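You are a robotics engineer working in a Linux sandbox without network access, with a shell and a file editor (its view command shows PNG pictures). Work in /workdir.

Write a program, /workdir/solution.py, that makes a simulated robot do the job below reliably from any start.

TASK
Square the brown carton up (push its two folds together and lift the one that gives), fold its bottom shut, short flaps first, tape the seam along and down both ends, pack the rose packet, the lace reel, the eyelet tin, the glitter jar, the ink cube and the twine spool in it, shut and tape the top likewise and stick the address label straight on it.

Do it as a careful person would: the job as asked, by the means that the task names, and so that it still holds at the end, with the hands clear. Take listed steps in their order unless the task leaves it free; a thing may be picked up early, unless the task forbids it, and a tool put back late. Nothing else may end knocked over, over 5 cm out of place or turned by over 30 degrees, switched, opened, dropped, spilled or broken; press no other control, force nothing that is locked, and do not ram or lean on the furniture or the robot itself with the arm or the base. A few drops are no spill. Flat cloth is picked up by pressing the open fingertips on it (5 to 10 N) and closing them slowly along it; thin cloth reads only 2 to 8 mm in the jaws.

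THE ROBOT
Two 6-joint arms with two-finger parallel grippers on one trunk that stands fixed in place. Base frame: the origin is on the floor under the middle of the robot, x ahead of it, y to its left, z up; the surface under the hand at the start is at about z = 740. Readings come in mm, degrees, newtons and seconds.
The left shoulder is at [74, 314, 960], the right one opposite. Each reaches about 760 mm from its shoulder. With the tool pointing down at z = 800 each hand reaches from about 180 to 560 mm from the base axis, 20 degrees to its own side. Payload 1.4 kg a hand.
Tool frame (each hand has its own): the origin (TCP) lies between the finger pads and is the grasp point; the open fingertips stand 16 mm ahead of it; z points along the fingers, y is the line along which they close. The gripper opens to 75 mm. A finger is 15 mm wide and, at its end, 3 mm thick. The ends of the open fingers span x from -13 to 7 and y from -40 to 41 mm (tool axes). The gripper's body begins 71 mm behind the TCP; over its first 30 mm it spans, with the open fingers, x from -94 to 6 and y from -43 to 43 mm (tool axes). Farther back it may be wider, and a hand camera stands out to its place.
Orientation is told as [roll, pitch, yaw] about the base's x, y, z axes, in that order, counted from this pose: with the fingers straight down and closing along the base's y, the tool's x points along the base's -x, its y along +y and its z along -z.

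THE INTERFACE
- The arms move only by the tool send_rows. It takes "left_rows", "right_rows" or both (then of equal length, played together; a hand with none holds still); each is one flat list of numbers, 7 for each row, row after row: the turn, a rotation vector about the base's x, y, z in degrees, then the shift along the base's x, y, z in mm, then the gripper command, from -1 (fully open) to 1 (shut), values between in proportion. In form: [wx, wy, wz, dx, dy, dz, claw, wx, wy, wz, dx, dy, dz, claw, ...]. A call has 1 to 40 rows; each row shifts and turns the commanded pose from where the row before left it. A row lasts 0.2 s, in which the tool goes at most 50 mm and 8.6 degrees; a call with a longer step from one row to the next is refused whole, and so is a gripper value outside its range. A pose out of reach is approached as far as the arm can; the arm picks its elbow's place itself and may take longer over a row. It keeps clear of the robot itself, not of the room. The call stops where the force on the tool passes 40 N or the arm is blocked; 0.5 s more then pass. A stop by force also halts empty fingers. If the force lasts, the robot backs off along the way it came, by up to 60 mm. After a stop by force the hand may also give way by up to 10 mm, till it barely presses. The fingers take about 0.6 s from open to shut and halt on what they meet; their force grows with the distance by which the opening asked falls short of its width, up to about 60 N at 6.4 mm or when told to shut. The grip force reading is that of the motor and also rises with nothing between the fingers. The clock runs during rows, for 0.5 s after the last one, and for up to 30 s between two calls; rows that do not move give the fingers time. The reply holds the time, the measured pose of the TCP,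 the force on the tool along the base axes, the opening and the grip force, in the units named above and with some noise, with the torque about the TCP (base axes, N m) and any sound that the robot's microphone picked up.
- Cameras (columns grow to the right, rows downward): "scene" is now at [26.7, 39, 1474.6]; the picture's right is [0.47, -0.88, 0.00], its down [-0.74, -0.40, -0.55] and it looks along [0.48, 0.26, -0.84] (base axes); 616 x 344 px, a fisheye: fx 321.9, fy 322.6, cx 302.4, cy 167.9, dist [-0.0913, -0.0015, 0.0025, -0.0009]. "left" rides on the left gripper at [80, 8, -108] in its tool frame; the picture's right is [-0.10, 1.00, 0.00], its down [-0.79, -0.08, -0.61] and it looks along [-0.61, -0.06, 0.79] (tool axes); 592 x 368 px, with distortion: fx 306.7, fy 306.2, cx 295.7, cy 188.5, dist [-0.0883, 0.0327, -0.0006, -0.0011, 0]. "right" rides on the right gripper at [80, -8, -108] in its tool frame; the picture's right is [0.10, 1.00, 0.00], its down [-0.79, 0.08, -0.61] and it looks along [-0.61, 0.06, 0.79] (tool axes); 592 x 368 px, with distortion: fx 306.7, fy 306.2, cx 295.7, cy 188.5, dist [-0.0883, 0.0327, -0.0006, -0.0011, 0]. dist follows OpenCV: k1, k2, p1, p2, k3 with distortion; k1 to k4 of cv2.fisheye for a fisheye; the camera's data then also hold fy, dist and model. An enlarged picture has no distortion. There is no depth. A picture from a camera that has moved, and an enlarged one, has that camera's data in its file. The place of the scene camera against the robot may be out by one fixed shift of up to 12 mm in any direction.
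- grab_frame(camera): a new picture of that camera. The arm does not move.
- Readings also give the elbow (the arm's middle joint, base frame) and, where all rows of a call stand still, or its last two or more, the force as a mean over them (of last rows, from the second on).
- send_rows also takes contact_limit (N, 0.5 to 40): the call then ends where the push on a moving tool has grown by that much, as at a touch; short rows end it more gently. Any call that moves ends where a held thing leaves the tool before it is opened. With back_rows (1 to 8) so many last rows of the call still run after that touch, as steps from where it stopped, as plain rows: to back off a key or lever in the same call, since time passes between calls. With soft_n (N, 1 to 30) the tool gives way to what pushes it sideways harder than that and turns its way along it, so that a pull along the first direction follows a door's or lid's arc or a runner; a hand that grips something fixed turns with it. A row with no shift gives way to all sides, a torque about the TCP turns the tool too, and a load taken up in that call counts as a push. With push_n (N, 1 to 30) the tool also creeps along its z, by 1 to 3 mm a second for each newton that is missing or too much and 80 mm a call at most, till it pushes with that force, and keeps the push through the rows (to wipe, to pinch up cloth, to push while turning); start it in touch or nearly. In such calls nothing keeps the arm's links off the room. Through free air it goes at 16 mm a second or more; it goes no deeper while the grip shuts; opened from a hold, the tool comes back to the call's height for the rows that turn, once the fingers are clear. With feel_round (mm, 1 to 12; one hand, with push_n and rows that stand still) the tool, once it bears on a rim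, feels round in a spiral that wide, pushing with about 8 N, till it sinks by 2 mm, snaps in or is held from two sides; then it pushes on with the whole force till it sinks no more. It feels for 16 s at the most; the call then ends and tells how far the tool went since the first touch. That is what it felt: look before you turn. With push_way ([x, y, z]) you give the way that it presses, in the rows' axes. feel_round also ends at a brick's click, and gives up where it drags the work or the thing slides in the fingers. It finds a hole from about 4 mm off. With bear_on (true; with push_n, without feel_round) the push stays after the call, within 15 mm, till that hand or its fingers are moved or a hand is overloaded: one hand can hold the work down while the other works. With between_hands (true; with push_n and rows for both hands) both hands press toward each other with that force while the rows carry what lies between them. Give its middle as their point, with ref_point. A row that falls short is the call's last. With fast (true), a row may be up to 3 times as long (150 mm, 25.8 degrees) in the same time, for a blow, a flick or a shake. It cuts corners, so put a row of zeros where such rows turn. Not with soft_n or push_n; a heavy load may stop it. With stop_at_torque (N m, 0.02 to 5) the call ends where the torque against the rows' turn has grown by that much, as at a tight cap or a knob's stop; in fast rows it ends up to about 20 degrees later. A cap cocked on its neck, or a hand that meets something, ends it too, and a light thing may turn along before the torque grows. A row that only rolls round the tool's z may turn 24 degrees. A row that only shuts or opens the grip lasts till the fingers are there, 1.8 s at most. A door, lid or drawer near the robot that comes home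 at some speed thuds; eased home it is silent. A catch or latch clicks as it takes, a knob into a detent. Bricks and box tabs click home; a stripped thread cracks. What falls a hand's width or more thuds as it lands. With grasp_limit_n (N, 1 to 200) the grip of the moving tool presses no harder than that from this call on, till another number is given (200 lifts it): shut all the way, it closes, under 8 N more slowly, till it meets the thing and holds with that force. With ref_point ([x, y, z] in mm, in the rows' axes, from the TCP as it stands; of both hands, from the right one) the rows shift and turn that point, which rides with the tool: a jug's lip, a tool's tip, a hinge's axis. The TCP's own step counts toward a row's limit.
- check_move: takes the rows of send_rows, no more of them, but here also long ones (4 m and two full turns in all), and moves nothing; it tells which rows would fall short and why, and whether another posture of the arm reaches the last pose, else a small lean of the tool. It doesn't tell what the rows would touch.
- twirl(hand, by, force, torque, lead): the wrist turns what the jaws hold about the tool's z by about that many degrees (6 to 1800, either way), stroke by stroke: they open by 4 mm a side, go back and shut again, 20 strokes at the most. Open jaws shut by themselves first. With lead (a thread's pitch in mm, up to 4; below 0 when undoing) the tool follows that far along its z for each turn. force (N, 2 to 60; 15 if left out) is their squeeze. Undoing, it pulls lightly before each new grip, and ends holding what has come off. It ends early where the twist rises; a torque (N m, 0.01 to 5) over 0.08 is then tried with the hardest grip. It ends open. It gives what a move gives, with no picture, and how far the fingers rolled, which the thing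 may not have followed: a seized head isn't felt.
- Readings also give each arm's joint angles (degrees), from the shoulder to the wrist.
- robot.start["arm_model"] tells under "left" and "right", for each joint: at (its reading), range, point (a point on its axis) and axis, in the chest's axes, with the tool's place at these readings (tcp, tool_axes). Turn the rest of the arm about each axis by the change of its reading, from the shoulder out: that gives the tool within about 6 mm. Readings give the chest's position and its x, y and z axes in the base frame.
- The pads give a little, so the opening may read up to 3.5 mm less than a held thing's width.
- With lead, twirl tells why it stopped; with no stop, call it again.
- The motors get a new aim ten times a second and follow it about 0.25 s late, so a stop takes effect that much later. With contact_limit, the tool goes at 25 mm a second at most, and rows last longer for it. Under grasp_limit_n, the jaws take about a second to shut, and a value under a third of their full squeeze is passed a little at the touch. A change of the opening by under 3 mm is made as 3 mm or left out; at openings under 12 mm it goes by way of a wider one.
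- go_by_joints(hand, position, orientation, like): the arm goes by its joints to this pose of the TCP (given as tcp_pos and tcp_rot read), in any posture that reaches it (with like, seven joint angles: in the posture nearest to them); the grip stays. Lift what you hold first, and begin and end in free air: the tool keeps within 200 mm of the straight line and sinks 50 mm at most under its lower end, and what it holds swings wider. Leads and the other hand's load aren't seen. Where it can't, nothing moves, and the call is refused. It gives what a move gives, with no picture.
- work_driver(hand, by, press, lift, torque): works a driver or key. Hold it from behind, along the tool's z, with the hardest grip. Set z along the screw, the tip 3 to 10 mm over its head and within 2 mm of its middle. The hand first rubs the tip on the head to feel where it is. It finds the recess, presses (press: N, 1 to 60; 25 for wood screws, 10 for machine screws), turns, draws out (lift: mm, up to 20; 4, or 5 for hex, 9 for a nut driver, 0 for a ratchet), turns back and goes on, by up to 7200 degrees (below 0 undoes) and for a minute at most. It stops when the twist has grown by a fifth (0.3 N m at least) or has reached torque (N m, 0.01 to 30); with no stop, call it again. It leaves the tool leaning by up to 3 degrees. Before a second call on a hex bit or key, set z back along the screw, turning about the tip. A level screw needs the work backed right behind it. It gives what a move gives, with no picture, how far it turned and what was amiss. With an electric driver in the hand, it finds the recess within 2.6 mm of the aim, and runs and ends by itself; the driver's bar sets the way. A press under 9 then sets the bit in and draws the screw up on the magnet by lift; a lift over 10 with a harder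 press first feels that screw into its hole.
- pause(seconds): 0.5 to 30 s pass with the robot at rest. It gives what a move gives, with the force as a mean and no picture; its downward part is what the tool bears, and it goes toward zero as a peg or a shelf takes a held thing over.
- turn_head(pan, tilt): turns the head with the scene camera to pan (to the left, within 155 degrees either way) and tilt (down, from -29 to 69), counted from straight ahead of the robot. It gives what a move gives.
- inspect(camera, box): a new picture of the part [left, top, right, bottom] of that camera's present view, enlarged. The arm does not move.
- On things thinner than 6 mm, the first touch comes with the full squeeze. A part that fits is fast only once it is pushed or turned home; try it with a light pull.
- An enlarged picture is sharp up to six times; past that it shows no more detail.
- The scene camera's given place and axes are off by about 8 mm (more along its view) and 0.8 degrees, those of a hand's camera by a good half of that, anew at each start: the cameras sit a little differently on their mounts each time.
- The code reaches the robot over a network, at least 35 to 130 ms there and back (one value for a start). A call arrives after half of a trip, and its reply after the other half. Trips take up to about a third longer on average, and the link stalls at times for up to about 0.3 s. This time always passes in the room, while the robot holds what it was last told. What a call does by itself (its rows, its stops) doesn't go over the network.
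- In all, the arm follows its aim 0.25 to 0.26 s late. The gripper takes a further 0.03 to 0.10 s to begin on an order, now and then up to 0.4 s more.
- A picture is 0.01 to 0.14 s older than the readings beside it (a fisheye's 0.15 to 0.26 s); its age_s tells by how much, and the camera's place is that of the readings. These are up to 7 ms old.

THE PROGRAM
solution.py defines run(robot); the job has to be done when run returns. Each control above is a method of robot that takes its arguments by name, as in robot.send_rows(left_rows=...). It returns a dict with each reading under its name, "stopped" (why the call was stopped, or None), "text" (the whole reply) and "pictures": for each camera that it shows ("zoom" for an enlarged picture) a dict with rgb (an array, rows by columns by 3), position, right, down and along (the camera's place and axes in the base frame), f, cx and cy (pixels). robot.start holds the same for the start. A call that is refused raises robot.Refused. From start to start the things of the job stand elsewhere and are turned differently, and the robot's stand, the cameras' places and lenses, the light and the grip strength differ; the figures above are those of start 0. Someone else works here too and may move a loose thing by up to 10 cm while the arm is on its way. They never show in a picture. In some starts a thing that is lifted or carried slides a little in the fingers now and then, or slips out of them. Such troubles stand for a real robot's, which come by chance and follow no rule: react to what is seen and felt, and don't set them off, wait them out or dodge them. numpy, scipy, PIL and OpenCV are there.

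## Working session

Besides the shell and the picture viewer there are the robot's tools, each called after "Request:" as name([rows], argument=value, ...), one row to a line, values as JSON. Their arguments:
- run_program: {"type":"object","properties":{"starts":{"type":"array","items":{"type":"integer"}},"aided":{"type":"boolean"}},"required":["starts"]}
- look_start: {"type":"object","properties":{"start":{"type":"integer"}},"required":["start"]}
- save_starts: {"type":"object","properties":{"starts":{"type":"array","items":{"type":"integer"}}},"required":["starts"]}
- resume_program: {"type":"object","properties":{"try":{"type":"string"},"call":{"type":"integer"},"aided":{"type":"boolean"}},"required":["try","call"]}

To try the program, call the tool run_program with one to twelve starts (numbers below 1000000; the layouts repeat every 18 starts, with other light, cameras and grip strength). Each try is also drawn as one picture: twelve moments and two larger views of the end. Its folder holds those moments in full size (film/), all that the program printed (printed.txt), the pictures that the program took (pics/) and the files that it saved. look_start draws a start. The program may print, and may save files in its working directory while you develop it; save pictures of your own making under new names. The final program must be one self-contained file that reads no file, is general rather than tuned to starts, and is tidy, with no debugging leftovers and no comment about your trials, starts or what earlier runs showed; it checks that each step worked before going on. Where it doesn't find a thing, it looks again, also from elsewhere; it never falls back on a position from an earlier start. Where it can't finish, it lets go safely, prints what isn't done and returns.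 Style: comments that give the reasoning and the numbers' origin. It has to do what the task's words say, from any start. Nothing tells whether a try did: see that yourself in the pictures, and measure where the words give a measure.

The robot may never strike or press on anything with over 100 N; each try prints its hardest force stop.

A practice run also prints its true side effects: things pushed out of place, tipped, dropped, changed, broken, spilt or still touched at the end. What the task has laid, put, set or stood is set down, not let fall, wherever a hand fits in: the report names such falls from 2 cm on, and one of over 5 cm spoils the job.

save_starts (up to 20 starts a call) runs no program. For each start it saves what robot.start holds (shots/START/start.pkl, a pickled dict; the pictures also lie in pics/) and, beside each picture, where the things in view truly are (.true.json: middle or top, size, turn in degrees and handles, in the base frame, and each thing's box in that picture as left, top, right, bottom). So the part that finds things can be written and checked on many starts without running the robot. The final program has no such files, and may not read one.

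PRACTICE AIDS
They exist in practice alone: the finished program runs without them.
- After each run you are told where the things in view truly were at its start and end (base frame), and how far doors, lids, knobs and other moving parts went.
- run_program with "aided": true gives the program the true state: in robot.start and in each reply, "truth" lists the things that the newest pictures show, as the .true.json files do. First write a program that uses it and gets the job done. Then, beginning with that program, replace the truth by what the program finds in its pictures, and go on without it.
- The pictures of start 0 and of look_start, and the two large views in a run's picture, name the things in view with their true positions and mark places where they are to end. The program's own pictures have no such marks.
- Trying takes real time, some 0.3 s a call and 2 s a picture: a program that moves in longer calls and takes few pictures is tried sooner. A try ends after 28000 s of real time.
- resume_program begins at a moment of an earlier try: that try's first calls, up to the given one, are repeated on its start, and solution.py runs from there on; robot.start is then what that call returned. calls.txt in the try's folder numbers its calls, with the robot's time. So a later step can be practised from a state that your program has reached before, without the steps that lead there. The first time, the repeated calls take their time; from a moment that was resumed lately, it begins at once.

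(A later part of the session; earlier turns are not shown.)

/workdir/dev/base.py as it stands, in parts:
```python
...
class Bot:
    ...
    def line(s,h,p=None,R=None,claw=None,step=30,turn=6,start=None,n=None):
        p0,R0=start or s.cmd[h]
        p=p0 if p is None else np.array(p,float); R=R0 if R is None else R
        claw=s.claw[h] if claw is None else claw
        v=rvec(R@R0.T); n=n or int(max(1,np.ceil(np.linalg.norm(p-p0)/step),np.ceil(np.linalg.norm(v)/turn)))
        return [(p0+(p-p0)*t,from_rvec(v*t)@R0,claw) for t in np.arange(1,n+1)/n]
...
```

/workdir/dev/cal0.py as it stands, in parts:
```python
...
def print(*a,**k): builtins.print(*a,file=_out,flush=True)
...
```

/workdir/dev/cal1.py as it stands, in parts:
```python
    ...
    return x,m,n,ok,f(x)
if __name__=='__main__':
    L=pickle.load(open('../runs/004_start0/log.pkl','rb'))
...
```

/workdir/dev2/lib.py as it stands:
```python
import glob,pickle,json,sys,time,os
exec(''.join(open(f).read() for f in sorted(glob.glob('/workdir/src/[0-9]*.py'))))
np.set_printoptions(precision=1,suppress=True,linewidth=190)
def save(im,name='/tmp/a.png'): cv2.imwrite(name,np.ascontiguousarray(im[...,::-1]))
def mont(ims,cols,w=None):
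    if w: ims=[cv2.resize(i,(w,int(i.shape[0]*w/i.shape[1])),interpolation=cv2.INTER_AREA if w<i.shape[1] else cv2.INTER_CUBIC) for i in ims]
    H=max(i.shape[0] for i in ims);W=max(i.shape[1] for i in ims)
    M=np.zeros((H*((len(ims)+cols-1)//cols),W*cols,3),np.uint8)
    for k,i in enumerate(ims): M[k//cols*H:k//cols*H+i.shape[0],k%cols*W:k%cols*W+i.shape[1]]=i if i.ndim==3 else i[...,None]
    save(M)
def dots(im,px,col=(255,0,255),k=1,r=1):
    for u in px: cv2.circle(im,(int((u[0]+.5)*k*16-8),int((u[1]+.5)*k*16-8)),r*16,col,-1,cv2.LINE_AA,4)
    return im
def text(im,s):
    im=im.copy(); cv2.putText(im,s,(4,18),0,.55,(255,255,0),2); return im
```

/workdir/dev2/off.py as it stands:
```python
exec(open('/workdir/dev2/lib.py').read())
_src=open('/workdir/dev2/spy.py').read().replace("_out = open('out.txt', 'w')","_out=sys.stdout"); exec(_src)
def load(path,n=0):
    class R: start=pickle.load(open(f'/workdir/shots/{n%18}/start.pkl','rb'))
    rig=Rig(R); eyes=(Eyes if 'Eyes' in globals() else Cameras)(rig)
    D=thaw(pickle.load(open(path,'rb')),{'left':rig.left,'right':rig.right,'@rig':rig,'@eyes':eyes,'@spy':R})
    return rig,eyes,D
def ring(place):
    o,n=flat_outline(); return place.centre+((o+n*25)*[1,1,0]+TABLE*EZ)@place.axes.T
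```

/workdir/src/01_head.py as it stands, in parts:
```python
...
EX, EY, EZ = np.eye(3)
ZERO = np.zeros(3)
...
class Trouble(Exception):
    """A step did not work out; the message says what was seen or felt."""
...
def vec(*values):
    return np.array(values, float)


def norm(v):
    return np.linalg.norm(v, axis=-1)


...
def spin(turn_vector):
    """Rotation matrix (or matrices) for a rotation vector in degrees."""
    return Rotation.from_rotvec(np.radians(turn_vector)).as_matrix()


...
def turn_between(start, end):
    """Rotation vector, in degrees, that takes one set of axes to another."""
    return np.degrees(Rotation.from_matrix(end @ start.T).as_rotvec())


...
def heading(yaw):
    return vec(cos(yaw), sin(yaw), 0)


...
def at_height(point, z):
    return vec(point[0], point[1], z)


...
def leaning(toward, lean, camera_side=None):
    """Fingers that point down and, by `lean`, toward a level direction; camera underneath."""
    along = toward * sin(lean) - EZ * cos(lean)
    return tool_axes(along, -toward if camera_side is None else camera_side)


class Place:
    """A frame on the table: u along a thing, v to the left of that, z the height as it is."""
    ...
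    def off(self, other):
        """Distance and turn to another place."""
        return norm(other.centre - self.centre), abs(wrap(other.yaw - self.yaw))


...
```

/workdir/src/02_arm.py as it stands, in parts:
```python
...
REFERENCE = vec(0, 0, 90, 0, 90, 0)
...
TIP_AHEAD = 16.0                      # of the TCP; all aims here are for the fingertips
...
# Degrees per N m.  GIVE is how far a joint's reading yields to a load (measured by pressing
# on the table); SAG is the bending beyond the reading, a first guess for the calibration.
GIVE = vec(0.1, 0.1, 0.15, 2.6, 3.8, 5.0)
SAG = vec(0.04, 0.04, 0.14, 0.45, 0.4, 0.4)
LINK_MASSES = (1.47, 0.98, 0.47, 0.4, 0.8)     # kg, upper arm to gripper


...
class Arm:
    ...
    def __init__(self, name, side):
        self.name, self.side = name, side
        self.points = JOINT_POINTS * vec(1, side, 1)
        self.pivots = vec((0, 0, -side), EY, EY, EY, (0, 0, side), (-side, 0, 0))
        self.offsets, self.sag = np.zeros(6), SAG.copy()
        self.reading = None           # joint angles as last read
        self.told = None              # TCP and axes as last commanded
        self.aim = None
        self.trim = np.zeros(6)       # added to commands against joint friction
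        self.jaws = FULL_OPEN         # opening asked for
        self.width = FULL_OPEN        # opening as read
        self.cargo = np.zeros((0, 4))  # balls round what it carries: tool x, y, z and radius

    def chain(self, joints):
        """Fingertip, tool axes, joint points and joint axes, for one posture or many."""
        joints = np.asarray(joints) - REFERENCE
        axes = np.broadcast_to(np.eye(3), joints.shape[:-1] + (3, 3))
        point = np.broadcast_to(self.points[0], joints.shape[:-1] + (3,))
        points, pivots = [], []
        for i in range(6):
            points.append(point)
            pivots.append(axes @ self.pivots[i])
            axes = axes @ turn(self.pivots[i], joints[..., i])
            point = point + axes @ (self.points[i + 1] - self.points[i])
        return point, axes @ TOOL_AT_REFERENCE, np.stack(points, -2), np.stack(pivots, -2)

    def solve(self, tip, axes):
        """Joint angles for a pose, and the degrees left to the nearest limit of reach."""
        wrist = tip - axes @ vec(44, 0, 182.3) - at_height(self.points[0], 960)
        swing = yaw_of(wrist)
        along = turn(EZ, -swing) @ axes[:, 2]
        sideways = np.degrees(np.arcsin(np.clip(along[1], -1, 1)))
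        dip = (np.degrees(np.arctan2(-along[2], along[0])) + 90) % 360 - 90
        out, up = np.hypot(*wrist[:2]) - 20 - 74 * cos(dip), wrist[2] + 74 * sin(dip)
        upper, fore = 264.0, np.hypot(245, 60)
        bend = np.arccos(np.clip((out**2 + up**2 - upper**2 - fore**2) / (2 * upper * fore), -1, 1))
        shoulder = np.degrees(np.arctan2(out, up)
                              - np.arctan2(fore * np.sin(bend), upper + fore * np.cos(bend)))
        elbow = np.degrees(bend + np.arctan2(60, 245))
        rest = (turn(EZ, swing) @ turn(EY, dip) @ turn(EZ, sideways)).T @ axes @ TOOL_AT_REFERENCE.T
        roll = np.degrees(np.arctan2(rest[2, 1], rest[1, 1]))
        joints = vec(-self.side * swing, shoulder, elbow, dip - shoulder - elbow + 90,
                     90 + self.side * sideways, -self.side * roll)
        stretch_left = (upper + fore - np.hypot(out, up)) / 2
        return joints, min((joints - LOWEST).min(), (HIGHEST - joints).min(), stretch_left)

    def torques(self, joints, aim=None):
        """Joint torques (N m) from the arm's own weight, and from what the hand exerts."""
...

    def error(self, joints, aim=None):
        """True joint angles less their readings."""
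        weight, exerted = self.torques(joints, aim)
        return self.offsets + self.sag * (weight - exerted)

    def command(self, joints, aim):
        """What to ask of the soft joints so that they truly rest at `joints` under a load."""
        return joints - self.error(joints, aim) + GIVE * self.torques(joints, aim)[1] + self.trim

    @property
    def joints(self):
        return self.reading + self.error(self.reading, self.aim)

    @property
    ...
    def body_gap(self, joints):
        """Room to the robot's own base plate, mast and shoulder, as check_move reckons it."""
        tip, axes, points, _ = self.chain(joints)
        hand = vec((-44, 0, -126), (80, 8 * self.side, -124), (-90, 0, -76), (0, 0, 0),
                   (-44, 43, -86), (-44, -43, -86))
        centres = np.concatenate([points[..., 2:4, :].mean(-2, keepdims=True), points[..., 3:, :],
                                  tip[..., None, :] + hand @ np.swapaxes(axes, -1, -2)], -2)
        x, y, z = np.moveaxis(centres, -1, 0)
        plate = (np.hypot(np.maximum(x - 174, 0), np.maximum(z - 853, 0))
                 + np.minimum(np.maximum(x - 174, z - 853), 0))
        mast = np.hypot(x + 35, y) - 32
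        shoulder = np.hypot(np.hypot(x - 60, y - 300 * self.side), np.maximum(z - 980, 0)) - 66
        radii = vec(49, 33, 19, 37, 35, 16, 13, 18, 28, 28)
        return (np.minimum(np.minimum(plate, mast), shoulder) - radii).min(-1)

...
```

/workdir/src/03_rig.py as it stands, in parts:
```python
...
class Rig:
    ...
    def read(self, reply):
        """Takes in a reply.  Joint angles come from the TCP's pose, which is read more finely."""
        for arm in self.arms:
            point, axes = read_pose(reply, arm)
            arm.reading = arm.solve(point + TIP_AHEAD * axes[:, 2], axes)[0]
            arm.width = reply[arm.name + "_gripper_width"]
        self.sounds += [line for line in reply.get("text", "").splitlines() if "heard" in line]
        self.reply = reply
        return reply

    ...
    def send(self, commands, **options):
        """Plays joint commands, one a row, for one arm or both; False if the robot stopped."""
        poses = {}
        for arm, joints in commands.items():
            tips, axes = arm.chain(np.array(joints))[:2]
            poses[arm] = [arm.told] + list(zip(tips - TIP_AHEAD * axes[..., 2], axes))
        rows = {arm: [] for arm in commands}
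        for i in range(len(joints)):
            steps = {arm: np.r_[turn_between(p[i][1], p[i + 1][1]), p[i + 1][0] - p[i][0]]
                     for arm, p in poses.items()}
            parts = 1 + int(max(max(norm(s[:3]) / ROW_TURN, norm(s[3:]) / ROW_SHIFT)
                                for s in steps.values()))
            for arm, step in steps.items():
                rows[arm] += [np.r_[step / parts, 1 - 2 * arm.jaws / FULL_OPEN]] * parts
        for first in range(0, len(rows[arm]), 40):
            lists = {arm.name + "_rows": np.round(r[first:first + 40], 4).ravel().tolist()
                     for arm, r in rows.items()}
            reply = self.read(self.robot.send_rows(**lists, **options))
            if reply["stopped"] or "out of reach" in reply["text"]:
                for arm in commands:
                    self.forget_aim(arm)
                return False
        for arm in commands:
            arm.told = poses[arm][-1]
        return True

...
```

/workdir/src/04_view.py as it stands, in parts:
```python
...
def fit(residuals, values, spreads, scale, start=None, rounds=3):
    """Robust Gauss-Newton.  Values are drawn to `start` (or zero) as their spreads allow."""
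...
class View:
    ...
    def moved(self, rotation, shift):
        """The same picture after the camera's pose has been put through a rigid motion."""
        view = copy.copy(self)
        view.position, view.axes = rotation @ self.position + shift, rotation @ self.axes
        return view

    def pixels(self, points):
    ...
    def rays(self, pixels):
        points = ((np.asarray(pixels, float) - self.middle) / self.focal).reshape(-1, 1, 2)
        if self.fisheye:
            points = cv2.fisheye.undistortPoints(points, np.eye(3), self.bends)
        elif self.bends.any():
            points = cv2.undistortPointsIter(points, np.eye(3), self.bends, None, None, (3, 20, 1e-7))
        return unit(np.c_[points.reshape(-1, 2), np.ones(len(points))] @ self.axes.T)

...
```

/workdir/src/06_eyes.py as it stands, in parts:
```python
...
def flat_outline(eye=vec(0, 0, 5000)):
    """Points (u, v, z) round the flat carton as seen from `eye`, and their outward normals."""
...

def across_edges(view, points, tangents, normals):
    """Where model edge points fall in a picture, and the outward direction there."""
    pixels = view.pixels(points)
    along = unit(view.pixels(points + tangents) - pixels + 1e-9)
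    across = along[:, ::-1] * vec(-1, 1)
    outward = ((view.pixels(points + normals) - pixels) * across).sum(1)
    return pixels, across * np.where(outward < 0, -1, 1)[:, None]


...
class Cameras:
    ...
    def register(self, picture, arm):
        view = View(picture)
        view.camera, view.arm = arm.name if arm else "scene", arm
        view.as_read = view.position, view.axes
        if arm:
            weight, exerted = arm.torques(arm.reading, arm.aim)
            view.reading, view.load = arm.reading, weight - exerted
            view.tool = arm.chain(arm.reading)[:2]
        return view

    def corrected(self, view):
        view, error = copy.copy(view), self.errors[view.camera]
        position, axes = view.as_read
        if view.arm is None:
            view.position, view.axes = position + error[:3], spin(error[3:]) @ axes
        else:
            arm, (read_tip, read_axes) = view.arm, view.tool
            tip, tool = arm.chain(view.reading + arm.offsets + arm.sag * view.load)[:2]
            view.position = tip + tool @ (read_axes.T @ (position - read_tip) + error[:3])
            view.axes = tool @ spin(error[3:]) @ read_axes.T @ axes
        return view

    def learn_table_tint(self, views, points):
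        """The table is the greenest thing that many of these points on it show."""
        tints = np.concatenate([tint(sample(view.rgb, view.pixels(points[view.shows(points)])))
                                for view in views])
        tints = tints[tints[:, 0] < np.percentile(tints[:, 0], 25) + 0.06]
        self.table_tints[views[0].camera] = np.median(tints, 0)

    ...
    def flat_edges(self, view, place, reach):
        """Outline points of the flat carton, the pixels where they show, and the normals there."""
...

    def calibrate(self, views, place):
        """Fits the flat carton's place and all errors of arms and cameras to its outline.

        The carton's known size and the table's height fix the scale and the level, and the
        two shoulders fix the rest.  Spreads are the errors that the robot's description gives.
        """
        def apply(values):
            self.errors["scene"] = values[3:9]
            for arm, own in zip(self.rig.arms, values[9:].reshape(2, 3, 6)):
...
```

```bash
cd /workdir/dev; for f in e17 e18 e23 e29; do echo "#### $f"; cat $f.py; done; cat ../shots/0/pics/*scene*.true.json | head -c 5000
```

```text
#### e17
def run(robot):
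    b=CBot(robot)
    C,U=stand(b); U=U*np.sign(U[1])
    def pose(h,phi,out=0,r=62):
        n=U*SIDE[h]; a=np.radians(phi); t=np.radians(np.interp(phi,[0,90,130,150,170],[55,35,30,22,12])); out=np.interp(phi,[100,140],[0,3])
        return C+n*(122-r*np.sin(a)+(3+out)*np.cos(a))+EZ*(925+r*np.cos(a)+(3+out)*np.sin(a)),frame(-n*np.sin(t)-EZ*np.cos(t),x=n)
    for phi in (70,90,110,130,145,160,172):
        b.tplay({h:b.tl(h,*pose(h,phi),step=6,turn=3) for h in SIDE})
        if phi>140: b.st(f'o{phi}',SIDE,True)
    b.take(robot.pause(seconds=10))
    for phi in (150,130,110,90,60): b.tplay({h:b.tl(h,*pose(h,phi),step=10,turn=4) for h in SIDE})
    b.st('r')
    b.tplay({h:b.tl(h,b.ctip(h)+[0,90*SIDE[h],60]) for h in SIDE}); park(b,['right'])
    C,U=stand(b); print(C,U); U=U*np.sign(U[1]); N=np.cross(U,EZ)
    al=np.radians(50); R=frame(-np.sin(al)*U-np.cos(al)*EZ,x=U); tip=C+87*N+20*U+EZ*990
    b.tgo('left',tip-75*R[:,2],R,-.2); b.st('a',['left'],True)
    b.tgo('left',tip,step=10); b.tplay({'left':[(*b.tc['left'],1)]*6},grasp_limit_n=20); b.st('b',['left'],True)
    y0=np.degrees(np.arctan2(U[1],U[0])); C1=A(400,-20,0)
    for f in (0,.33,.66,1):
        M=rot(EZ,f*(180-y0)); b.tgo('left',C+f*(C1-C)+M@(tip-C)+[0,0,16],M@R,step=15,turn=4)
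    b.tby('left',[0,0,-16],step=5); b.tplay({'left':[(*b.tc['left'],-.2)]*4}); b.tby('left',-60*b.tc['left'][1][:,2],step=10); b.st('c',['left'],True)
    C,U=stand(b); print(C,U); U=U*np.sign(U[0]); N=np.cross(EZ,U)
    def pose(h,phi,out=0,r=55):
        n=N*SIDE[h]; a=np.radians(phi); t=np.radians(np.interp(phi,[0,90],[55,40]))
        return C+n*(87-r*np.sin(a)+(3+out)*np.cos(a))+EZ*(928+r*np.cos(a)+(3+out)*np.sin(a)),frame(-n*np.sin(t)-EZ*np.cos(t),x=-U)
    b.tby('left',[0,70,0],claw=1)
    b.tplay({h:b.ts(h,*pose(h,0,40),1) for h in SIDE}); b.st('s',SIDE,True)
    for phi in (0,10,20,30,45,60,75,90,97):
        ok=b.tplay({h:b.tl(h,*pose(h,phi),step=6,turn=3) for h in SIDE}); b.st(f'f{phi}',SIDE,True)
        if not ok: break
#### e18
def run(robot):
    b=CBot(robot); C,U=stand(b); U=U*np.sign(U[0]); N=np.cross(EZ,U); print(C,U)
    b.tby('left',[0,15,30],step=8); b.tby('left',[0,25,50])
    R=leaned(-35,35); o=3*R[:,0]
    b.tgo('left',C-70*U+8*N+EZ*1010+o,R,-1); b.st('a',SIDE,True)
    b.tgo('left',C-70*U+8*N+EZ*965+o,step=8); b.tgo('left',C-70*U+EZ*931+o,step=6); b.st('b',SIDE,True)
    lgo(b,{'left':loaded('left',C-70*U+EZ*930+o,R,A(0,0,-12),-1)},step=3); b.st('c',SIDE,True)
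    b.tby('right',[0,-10,25],step=8); b.tby('right',[0,-120,40]); b.st('d',SIDE,True)
    park(b,['right']); O,G=gun(b)
    R=G@gun_tool(25,1); tip=O+G@A(30,0,0)+16*R[:,2]
    b.tj('right',tip+[0,0,90],R,-.5); exact(b,'right',tip+[0,0,40]); b.pic('right',tag='e'); exact(b,'right',tip,step=10); b.st('f',['right'],True)
    b.tplay({'right':[(*b.tc['right'],1)]*5},grasp_limit_n=200); b.st('g',['right'],True); gun(b)
    b.tby('right',[0,0,40],step=10); b.st('h',['right'],True); gun(b); b.show('h',['right']); b.pic('right',tag='h2')
    G=rot(EZ,65); O=A(300,-400,769); R=G@gun_tool(25,1); tip=O+G@A(30,0,0)+16*R[:,2]
    b.tgo('right',tip+[0,0,40],R); gun(b); b.tgo('right',tip,step=8); b.st('i',['right'],True)
    b.tplay({'right':[(*b.tc['right'],-.5)]*4}); b.tby('right',[0,0,90]); O,G=gun(b)
    R=G@gun_tool(22,-1); tip=O+G@A(40,0,0)+16*R[:,2]
    b.tj('right',tip+[0,0,90],R); exact(b,'right',tip+[0,0,40]); exact(b,'right',tip,step=10); b.st('j',['right'],True); print(b.q('right'))
    b.tplay({'right':[(*b.tc['right'],1)]*5}); b.st('k',['right'],True); gun(b); b.show('k',['right'])
    b.tby('right',[0,0,60],step=10); b.st('l',['right'],True); gun(b); b.show('l',['right'])
#### e23
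def run(robot):
    b=CBot(robot); C,U=stand(b); U=U*np.sign(U[0]); S=Stroke(b,REL,C+4*U,U,926); g=S.g; to=S.to; N=S.N
    RL=leaned(-35,35); S.hold=(b.tip('left'),RL,14,-1)
    b.tby('right',[0,0,120])
    p,R,_=g.cmd(S.P(110,40)-N*130,66,S.psi); b.tj('right',p+16*R[:,2],R)
    to(125,50,72,step=20); to(160,15,72,step=15); to(150,-65,75,step=12)
    to(136,-65,75,(-3,0),step=3)
    for z,f in ((-65,5),(-58,5),(-58,7),(-50,7),(-50,9),(-42,9),(-30,9),(-20,9),(-12,9)): to(136,z,75,(-f,0),step=3)
    b.st('w')
    to(136,-8,75,(-2,0),step=3); to(134,10,73,(0,-1),step=3); to(123.5,12.5,72,(0,-4),step=3)
    for s,f in ((123,8),(110,8),(95,8),(80,8),(65,8),(50,8)): to(s,12.5,72,(0,-f),step=4)
    b.st('x'); S.hold=None
    b.tgo('left',b.tip('left')+[0,0,5],RL,step=6); b.tby('left',[0,0,20]); b.st('up')
    b.tplay({'left':[(*b.tc['left'],1)]*6})
    R=frame(-N*np.sin(.75)-EZ*np.cos(.75),x=-U)
    b.tgo('left',C+58*N-40*U+EZ*965,R,1); b.zoom(C+EZ*930,330,tag='a',ref=S.ref)
    b.tgo('left',C+58*N-40*U+EZ*932,step=6); S.hold=(b.tip('left'),R,14,1)
    for s,e,f in ((50,72,8),(25,65,7),(0,60,6),(-25,55,5),(-50,50,4),(-75,45,8),(-100,42,8),(-118,40,8)): to(s,12.5,e,(0,-f),step=5)
    to(-120,12.5,40,(0,-2),step=3); to(-135,10,40,(0,-1),step=3); to(-141,-8,40,(0,0),step=3); to(-136,-10,40,(3,0),'c',3)
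    for z,f in ((-10,5),(-10,7),(-10,9),(-20,9),(-30,9),(-40,9),(-55,9),(-65,9)): to(-136,z,40,(f,0),step=3)
    b.st('y')
    for e in (48,55,62,70): to(-136,-65,e,(6,0),step=3)
    to(-150,-65,70,step=3); to(-170,-30,70,step=5);to(-170,40,70,step=10); b.take(robot.pause(seconds=2))
    b.tgo('left',b.tip('left')+[0,0,25],R,step=6); b.tby('left',[0,100,60]); b.st('e')
    b.tgo('right',b.ctip('right')+[80,-60,0]); b.tj('right',A(300,-330,900),rot(EZ,65)@gun_tool(22,-1))
    b.zoom(C+EZ*900,380,tag='f',ref=S.ref)
#### e29
def run(robot):
    b=fresh(robot)
    def go(c,F,out=0,step=4):
        goal={h:loaded(h,c+N*SIDE[h]*(91+out),rot(N,-15)@frame(-N*SIDE[h]*.74-EZ*.67,x=-U),-SIDE[h]*F*N,1) for h in SIDE}
        n=max(len(b.line(h,g[0],g[1],None,step,4,b.tc[h])) for h,g in goal.items())
        return b.tplay({h:[(p,R,g[2]) for p,R,_ in b.line(h,g[0],g[1],start=b.tc[h],n=n)] for h,g in goal.items()})
    F=12
    for u,z in ((0,905),(0,870),(0,855),(0,845),(0,835),(-100,870),(-100,845),(100,870),(-25,832)):
        C,U=stand(b); U=U*np.sign(U[0]); N=np.cross(EZ,U); c=C+u*U+z*EZ
        go(c,0,20,20); go(c,0); go(c,F); z0=b.tip('left')[2]; go(c+10*EZ,F,step=3); b.st(f'{u} {z} z0 %.0f'%z0,SIDE)
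        if z==832: break
        go(c,F); go(c,0); go(c,0,20,10)
    for j,(x,z) in enumerate(((0,860),(0,885),(0,905),(0,915),(0,922),(0,930),(0,935),(20,900),(50,875),(60,845),(60,838))):
        go((c+x*U)*[1,1,0]+z*EZ,F,step=4); b.st(f'd{j}',SIDE,True)
    c=(c+x*U)*[1,1,0]+z*EZ; go(c,0); go(c,0,40,10); b.st('e',[],True)
{"time_s": 0.0, "things": [{"name": "brown carton", "centre": [405.0, 35.0, 742.0], "size": [240.0, 101.0, 4.0], "yaw": -90.0, "tilt": 0, "foot_top_z": [740.0, 743.0]}, {"name": "rose packet", "centre": [387.0, 220.0, 757.0], "size": [85.0, 52.0, 34.0], "yaw": 75.0, "tilt": 0, "foot_top_z": [740.0, 774.0], "box": [291, 175, 330, 215]}, {"name": "brown carton inside", "top": [360.0, 35.0, 828.0], "size": [228.0, 158.0], "yaw": -90.0}, {"name": "lace reel", "centre": [267.0, 219.0, 753.0], "size": [54.0, 54.0, 26.0], "yaw": 16.0, "tilt": 0, "foot_top_z": [740.0, 766.0], "box": [274, 222, 298, 247]}, {"name": "eyelet tin", "centre": [332.0, 386.0, 753.0], "size": [52.0, 52.0, 26.0], "yaw": 11.0, "tilt": 0, "foot_top_z": [740.0, 766.0], "box": [233, 174, 254, 197]}, {"name": "glitter jar", "centre": [620.0, 325.0, 759.0], "size": [45.0, 45.0, 39.0], "yaw": 45.0, "tilt": 0, "foot_top_z": [740.0, 779.0], "box": [307, 109, 323, 129]}, {"name": "ink cube", "centre": [603.0, 218.0, 752.0], "size": [50.0, 50.0, 24.0], "yaw": 109.0, "tilt": 0, "foot_top_z": [740.0, 764.0], "box": [335, 128, 355, 148]}, {"name": "twine spool", "centre": [607.0, 117.0, 759.0], "size": [46.0, 46.0, 38.0], "yaw": -140.0, "tilt": 0, "foot_top_z": [740.0, 778.0], "box": [369, 138, 388, 159]}, {"name": "address label", "centre": [640.0, -180.0, 815.0], "size": [76.0, 114.0, 0.0], "yaw": -90.0, "tilt": 0, "foot_top_z": [814.0, 816.0]}, {"name": "brown carton back bottom flap", "centre":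 [311.0, -135.0, 752.0], "handles": [[276.0, -174.0, 752.0]], "moves": "turns", "axis": [0.0, -1.0, 0.0], "pivot": [354.0, -135.0, 752.0], "now": 0.0, "shut_open": [90.0, 0.0], "box": [372, 238, 474, 323]}, {"name": "brown carton front bottom flap", "centre": [311.0, 35.0, 742.0], "handles": [[276.0, 74.0, 742.0]], "moves": "turns", "axis": [0.0, 1.0, 0.0], "pivot": [354.0, 35.0, 742.0], "now": 0.0, "shut_open": [90.0, 0.0], "box": [312, 244, 403, 293]}, {"name": "brown carton left bottom flap", "centre": [315.0, 70.0, 749.0], "handles": [[280.0, 43.0, 750.0]], "moves": "turns", "axis": [0.0, -1.0, 0.03], "pivot": [358.0, 70.0, 749.0], "now": 0.0, "shut_open": [90.0, 0.0], "box": [312, 217, 390, 277]}, {"name": "brown carton back wall", "centre": [405.0, -135.0, 752.0], "moves": "turns", "axis": [-1.0, 0.0, 0.0], "pivot": [405.0, -255.0, 750.0], "now": 178.0, "shut_open": [90.0, 0.0], "box": [385, 212, 482, 292]}, {"name": "brown carton left wall", "centre": [405.0, 70.0, 749.0], "moves": "turns", "axis": [-1.0, 0.0, 0.0], "pivot": [405.0, -15.0, 750.0], "now": 2.0, "shut_open": [90.0, 0.0], "box": [326, 187, 402, 247]}, {"name": "brown carton back top flap", "centre": [499.0, -135.0, 752.0], "handles": [[534.0, -135.0, 752.0]], "moves": "turns", "axis": [0.0, 1.0, 0.0], "pivot": [456.0, -135.0, 752.0], "now": 0.0, "shut_open": [90.0, 0.0], "box": [413, 205, 485, 253]}, {"name": "second stapler arm", "centre": [417.0, 485.0, 781.0], "handles": [[375.0, 488.0, 796.0]], "moves": "turns", "axis": [-0.09, -1.0, 0.0], "pivot": [474.0, 480.0, 764.0], "now": -0.0, "shut_open": [0.0, 9.0], "box": [210, 125, 250, 162]}]}
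```

View /workdir/start0/pics/000_scene.png

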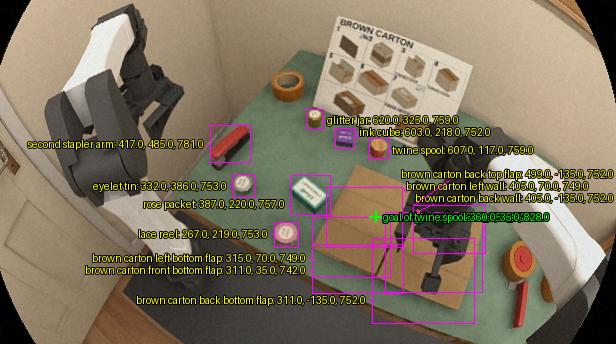

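```bash
cd /workdir/dev2; cat > lay.py <<'E'
exec(open('/workdir/dev2/lib.py').read())
def layout(n):
    T={}
    for f in sorted(glob.glob(f'/workdir/shots/{n}/pics/*.true.json')):
        for t in json.load(open(f))['things']: T[t['name']]=t
    return T
if __name__=='__main__':
    ims=[]
    for n in range(18):
        T=layout(n); im=np.full((230,420,3),255,np.uint8); k=.33
        P=lambda p:(int(200-p[1]*k),int(280-p[0]*k))
        for x in range(200,900,100): cv2.line(im,P((x,700)),P((x,-800)),(225,)*3)
        for y in range(-600,601,200): cv2.line(im,P((100,y)),P((900,y)),(225,)*3)
        cv2.line(im,P((100,0)),P((900,0)),(170,)*3); cv2.line(im,P((400,700)),P((400,-800)),(170,)*3)
        for name,t in T.items():
            if name=='brown carton':
                p=Place(vec(*t['centre']),t['yaw']); cv2.polylines(im,[np.array([P(p(u,v,0)) for u,v in((-120,-137),(290,-137),(290,137),(-120,137))])],True,(150,90,0),2)
            elif name.startswith('brown'): continue
            elif 'size' in t and 'centre' in t:
                p=Place(vec(*t['centre']),t['yaw']); a,b=t['size'][0]/2,t['size'][1]/2
                cv2.polylines(im,[np.array([P(p(u,v,0)) for u,v in((-a,-b),(a,-b),(a,b),(-a,b))])],True,(0,0,200),1); cv2.putText(im,name.split()[-1][:2],P(p(-8,20,0)),0,.35,(200,0,0))
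            elif 'centre' in t: cv2.circle(im,P(t['centre']),8,(200,0,0),2)
        cv2.putText(im,str(n),(4,18),0,.6,(0,0,0),2); cv2.rectangle(im,(0,0),(419,229),(0,0,0)); ims.append(im)
    mont(ims,4)
    print(sorted({k for n in range(18) for k in layout(n)}))
E
python3 lay.py
```

```text
['address label', 'brown carton', 'brown carton back bottom flap', 'brown carton back top flap', 'brown carton back wall', 'brown carton front bottom flap', 'brown carton front top flap', 'brown carton inside', 'brown carton left bottom flap', 'brown carton left top flap', 'brown carton left wall', 'eyelet tin', 'glitter jar', 'ink cube', 'lace reel', 'parcel tape roll', 'red tape gun', 'rose packet', 'second stapler arm', 'stapler', 'twine spool']
```

View /tmp/a.png

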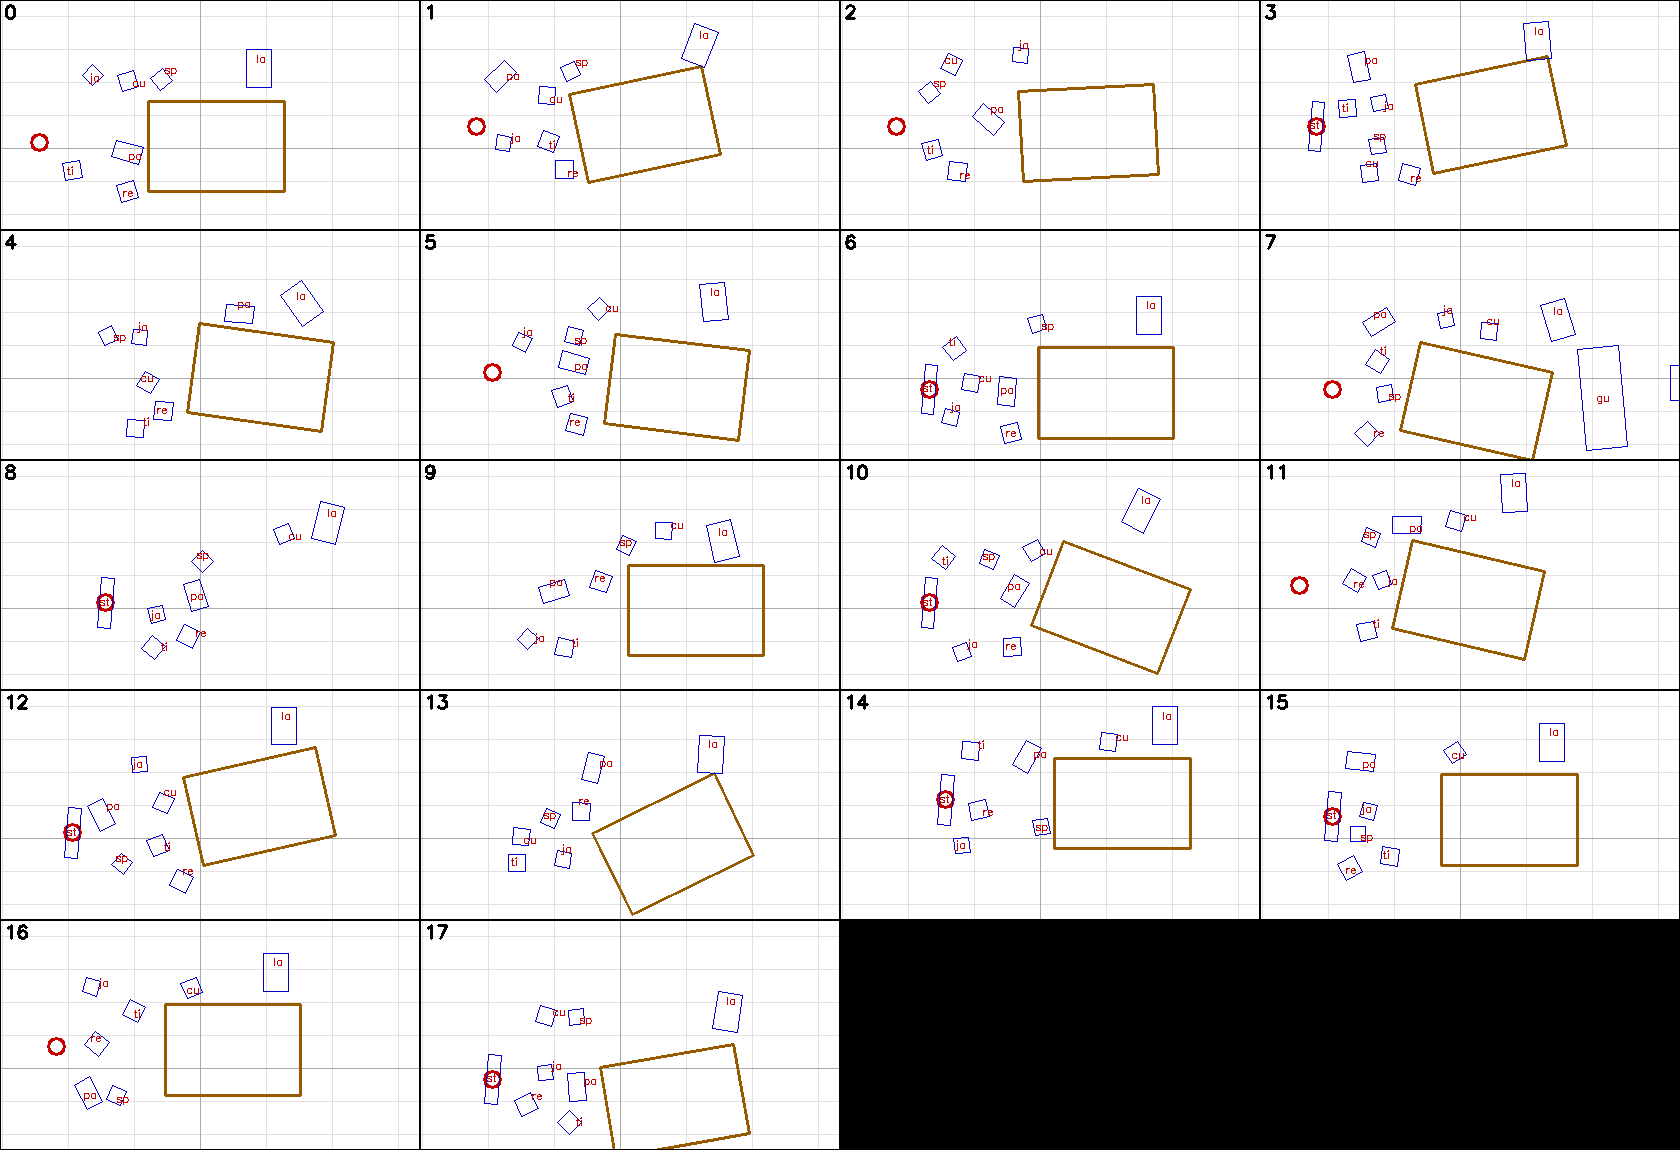

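```bash
cd /workdir/src; python3 - <<'E'
import re
def sub(f,a,b,n=1):
    s=open(f).read(); assert s.count(a)>=1,(f,a); open(f,'w').write(s.replace(a,b) if n==0 else s.replace(a,b,n))
f='02_arm.py'
sub(f,'''# on the table); SAG is the bending beyond the reading, a first guess for the calibration.
GIVE = vec(0.1, 0.1, 0.15, 2.6, 3.8, 5.0)
SAG = vec(0.04, 0.04, 0.14, 0.45, 0.4, 0.4)
''','''# on the table); SAG is the bending beyond the reading, a first guess for the calibration.
GIVE = vec(0.1, 0.1, 0.15, 2.6, 3.8, 5.0)
SAG = vec(0.04, 0.04, 0.05, 0.3, 0.5, 0.4)
PLAY = vec(0, 0, 0, 0.17, 0.17, 0)    # degrees that the wrist's gears shift when a load turns over
''')
sub(f,'''        self.reading = None  ''','''        self.trunk = np.eye(3), ZERO  # turn and shift from the robot's own frame to the true one
        self.reading = None  ''')
sub(f,'''    def chain(self, joints):
        """Fingertip, tool axes, joint points and joint axes, for one posture or many."""
        joints = np.asarray(joints) - REFERENCE
        axes = np.broadcast_to(np.eye(3), joints.shape[:-1] + (3, 3))
        point = np.broadcast_to(self.points[0], joints.shape[:-1] + (3,))
''','''    def chain(self, joints, as_read=False):
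        """Fingertip, tool axes, joint points and joint axes, for one posture or many."""
        joints = np.asarray(joints) - REFERENCE
        turned, shift = (np.eye(3), ZERO) if as_read else self.trunk
        axes = np.broadcast_to(turned, joints.shape[:-1] + (3, 3))
        point = np.broadcast_to(turned @ self.points[0] + shift, joints.shape[:-1] + (3,))
''')
sub(f,'''    def solve(self, tip, axes):
        """Joint angles for a pose, and the degrees left to the nearest limit of reach."""
''','''    def solve(self, tip, axes, as_read=False):
        """Joint angles for a pose, and the degrees left to the nearest limit of reach."""
        if not as_read:
            tip, axes = (tip - self.trunk[1]) @ self.trunk[0], self.trunk[0].T @ axes
''')
sub(f,'''    def error(self, joints, aim=None):
        """True joint angles less their readings."""
        weight, exerted = self.torques(joints, aim)
        return self.offsets + self.sag * (weight - exerted)

    def command(self, joints, aim):
        """What to ask of the soft joints so that they truly rest at `joints` under a load."""
        return joints - self.error(joints, aim) + GIVE * self.torques(joints, aim)[1] + self.trim

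    @property
    def joints(self):
        return self.reading + self.error(self.reading, self.aim)
''','''    def error(self, load):
        """True joint angles less their readings, under these torques."""
        return self.offsets + self.sag * load + PLAY * np.tanh(load / 0.1)

    def command(self, joints, aim):
        """What to ask of the soft joints so that they truly rest at `joints` under a load."""
        weight, exerted = self.torques(joints, aim)
        return joints - self.error(weight - exerted) + GIVE * exerted + self.trim

    @property
    def load(self):
        return np.subtract(*self.torques(self.reading, self.aim))

    @property
    def joints(self):
        return self.reading + self.error(self.load)
''')
sub(f,'''        """Room to the robot's own base plate, mast and shoulder, as check_move reckons it."""
        tip, axes, points, _ = self.chain(joints)
''','''        """Room to the robot's own base plate, mast and shoulder, as check_move reckons it."""
        tip, axes, points, _ = self.chain(joints, as_read=True)
''')
f='03_rig.py'
sub(f,"arm.solve(point + TIP_AHEAD * axes[:, 2], axes)[0]","arm.solve(point + TIP_AHEAD * axes[:, 2], axes, as_read=True)[0]")
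sub(f,"tips, axes = arm.chain(np.array(joints))[:2]","tips, axes = arm.chain(np.array(joints), as_read=True)[:2]")
f='06_eyes.py'
sub(f,'''            weight, exerted = arm.torques(arm.reading, arm.aim)
            view.reading, view.load = arm.reading, weight - exerted
            view.tool = arm.chain(arm.reading)[:2]
''','''            view.reading, view.load = arm.reading, arm.load
            view.tool = arm.chain(arm.reading, as_read=True)[:2]
''')
sub(f,"arm.chain(view.reading + arm.offsets + arm.sag * view.load)[:2]","arm.chain(view.reading + arm.error(view.load))[:2]")
s=open(f).read(); i=s.index('    def calibrate(self')
s=s[:i]+'''    def trace_flat(self, view, place):
        """The flat carton's edges in a view whose pose is still some degrees out; None if lost."""
        def nudged(values):
            return view.moved(spin(values[3:]), view.position + values[:3] - spin(values[3:]) @ view.position)

        values = np.zeros(6)
        for reach in (40, 28, 18, 10, 5, 3, 3):
            edges = self.flat_edges(nudged(values), place, reach)
            if len(edges[0]) < 15:
                return None
            values = fit(lambda v: outline_misses(nudged(v), place, edges), values,
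                         vec(5, 5, 5, 1, 1, 1), reach / 4, rounds=2)
        return edges if np.median(np.abs(outline_misses(nudged(values), place, edges))) < 0.5 else None

    def calibrate(self, views, place):
        """Fits the flat carton's place and all errors of arms and cameras to its outline.

        The carton's known size and the table's height fix the scale and the level, and the
        two shoulders fix the rest.  Spreads are the errors that the robot's description gives.
        """
        def apply(values):
            self.errors["scene"] = values[3:9]
            lean, chest = spin(vec(*values[9:11], 0)), vec(0, 0, 960)
            for arm, own in zip(self.rig.arms, values[12:].reshape(2, 3, 6)):
                arm.trunk = lean, chest - lean @ chest + values[11] * EZ
                arm.offsets, self.errors[arm.name], arm.sag = own[0], own[1], SAG + own[2]
            return Place(place.centre + at_height(values, 0), place.yaw + values[2])

        def misses(values):
            at = apply(values)
            return [outline_misses(self.corrected(view), at, edges) for view, edges in traced]

        traced = [(view, self.trace_flat(self.corrected(view), place)) for view in views]
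        traced = [(view, edges) for view, edges in traced if edges]
        for camera, least in (("scene", 1), ("left", 6), ("right", 6)):
            if sum(view.camera == camera for view, _ in traced) < least:
                raise Trouble(f"the {camera} camera does not make out the flat carton")
        per_arm = [2] * 6 + [2] * 3 + [0.3] * 3 + [0.001, 0.02, 0.02, 0.06, 0.1, 0.001]
        spreads = vec(30, 30, 6, 9, 9, 9, 0.8, 0.8, 0.8, 0.5, 1, 4, *per_arm, *per_arm)
        values = np.zeros(len(spreads))
        for scale in (20, 5, 2, 1.5):
            values = fit(lambda v: np.concatenate(misses(v)), values, spreads, scale, rounds=2)
        if np.median(np.abs(np.concatenate(misses(values)))) > 0.7:
            raise Trouble("the cameras' pictures of the flat carton do not agree")
        return apply(values)
'''
s=s.replace('''def across_edges(''','''def outline_misses(view, place, edges):
    """Pixels by which the model's outline misses the edges that were found."""
    outline, found, across = edges
    return ((view.pixels(place.centre + outline @ place.axes.T) - found) * across).sum(1)


def across_edges(''',1)
open(f,'w').write(s)
E
cd ../dev2; cat > c1.py <<'E'
exec(open('/workdir/dev2/off.py').read())
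np.set_printoptions(precision=2)
def prep(path,n):
    rig,eyes,D=load(path,n); eyes.table_tints=D['tints']; place=D['place']
    for arm in rig.arms: eyes.learn_table_tint([eyes.corrected(v) for v in D['views'] if v.arm is arm],ring(place))
    return rig,eyes,D,place
if __name__=='__main__':
  for n in (0,4):
    rig,eyes,D,place=prep(f'/workdir/runs/053_start{n}/D.pkl',n); V=D['views']; t=time.time()
    p0=eyes.calibrate(V,place); print(n,'all',p0.centre,p0.yaw,time.time()-t,turn_between(np.eye(3),rig.left.trunk[0]),eyes.errors['scene'])
    Q={a:[a.solve(vec(x,y*a.side,z),leaning(heading(h*a.side),t))[0] for x,y,z,h,t in((400,60,930,-60,45),(280,0,745,0,35),(400,200,760,0,0),(500,0,850,0,30))] for a in rig.arms}
    def tips(p): return np.array([(a.chain(q+a.error(a.torques(q)[0]))[0]-p.centre)@p.axes for a in rig.arms for q in Q[a]])
    def scene(p):
        v=eyes.corrected(V[0]); r=v.rays([[300,200]])[0]; return np.array([(v.position+r*(z-v.position[2])/r[2]-p.centre)@p.axes for z in(740,1000)])
    T0=tips(p0); S0=scene(p0)
    for k,m in ((0,5),(1,5),(2,5),(0,3),(1,3)):
        rig.left.trunk=rig.right.trunk=np.eye(3),ZERO
        for a in rig.arms: a.offsets=np.zeros(6); a.sag=SAG.copy(); eyes.errors[a.name]=np.zeros(6)
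        eyes.errors['scene']=np.zeros(6); t=time.time()
        p=eyes.calibrate(V[:2]+V[2:44][k::m]+V[44:][k::m],place); print('  ',k,m,norm(tips(p)-T0),norm(scene(p)-S0),'%.1f'%(time.time()-t))
E
python3 c1.py
```

```text
0 all [404.33  30.21   0.  ] -90.73693283930075 8.097771167755127 [ 0.08 -1.07  0.  ] [  5.89   1.34 -13.41   0.16  -0.91  -0.44]
   0 5 [0.37 0.86 0.9  0.58 0.66 0.71 0.72 0.57] [0.   0.02] 1.9
   1 5 [0.46 0.7  0.58 0.3  0.76 1.62 0.62 0.76] [0.01 0.05] 1.8
   2 5 [0.54 0.81 0.73 0.62 0.96 0.68 0.54 1.04] [0.   0.01] 1.8
   0 3 [0.71 0.81 0.94 0.43 0.74 1.02 0.4  0.64] [0.01 0.04] 2.7
   1 3 [1.03 0.42 0.88 1.1  0.53 0.43 0.45 0.48] [0.   0.02] 2.7
4 all [427.16 -89.86   0.  ] -96.11916783829375 7.028320550918579 [-0.3  -1.19  0.  ] [ 18.53  -3.08 -16.73  -0.28   0.44   1.95]Traceback (most recent call last):
  File "/workdir/dev2/c1.py", line 20, in <module>
    p=eyes.calibrate(V[:2]+V[2:44][k::m]+V[44:][k::m],place); print('  ',k,m,norm(tips(p)-T0),norm(scene(p)-S0),'%.1f'%(time.time()-t))
  File "<string>", line 868, in calibrate
Trouble: the right camera does not make out the flat carton
```

```bash
cd /workdir/dev2; cat > c2.py <<'E'
exec(open('/workdir/dev2/c1.py').read().split("if __name__")[0])
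rig,eyes,D,place=prep(f'/workdir/runs/053_start4/D.pkl',4); V=D['views']; print(place.centre,place.yaw,D['truth']['brown carton'],eyes.table_tints)
T=[eyes.trace_flat(eyes.corrected(v),place) for v in V]; print([len(t[0]) if t else 0 for t in T])
ims=[]
for v,t in zip(V,T):
    if not t and len(ims)<9:
        v=eyes.corrected(v); o,n=flat_outline(); ims.append(dots(v.rgb.copy(),v.pixels(place.centre+o@place.axes.T)))
mont(ims,3,450)
E
python3 c2.py
```

```text
[420.88 -99.47   0.  ] -96.0 {'name': 'brown carton', 'centre': [413.0, -99.0, 742.0], 'size': [240.0, 101.0, 4.0], 'yaw': -98.0, 'tilt': 0, 'foot_top_z': [740.0, 743.0]} {'scene': array([-0.06,  0.28], dtype=float32), 'left': array([-0.09,  0.23], dtype=float32), 'right': array([-0.08,  0.23], dtype=float32)}
[70, 53, 125, 114, 53, 59, 95, 53, 70, 51, 55, 65, 99, 81, 71, 102, 103, 120, 53, 60, 67, 59, 54, 54, 0, 49, 88, 95, 92, 97, 87, 63, 69, 61, 44, 114, 92, 99, 112, 113, 104, 109, 81, 56, 68, 45, 32, 31, 93, 104, 0, 102, 0, 0, 0, 49, 52, 73, 96, 27, 58, 113, 73, 55, 0, 0, 0, 0, 37, 0, 0, 0, 0, 29, 0, 0, 39, 84, 107, 40, 92, 40, 74, 92, 76, 64]
```

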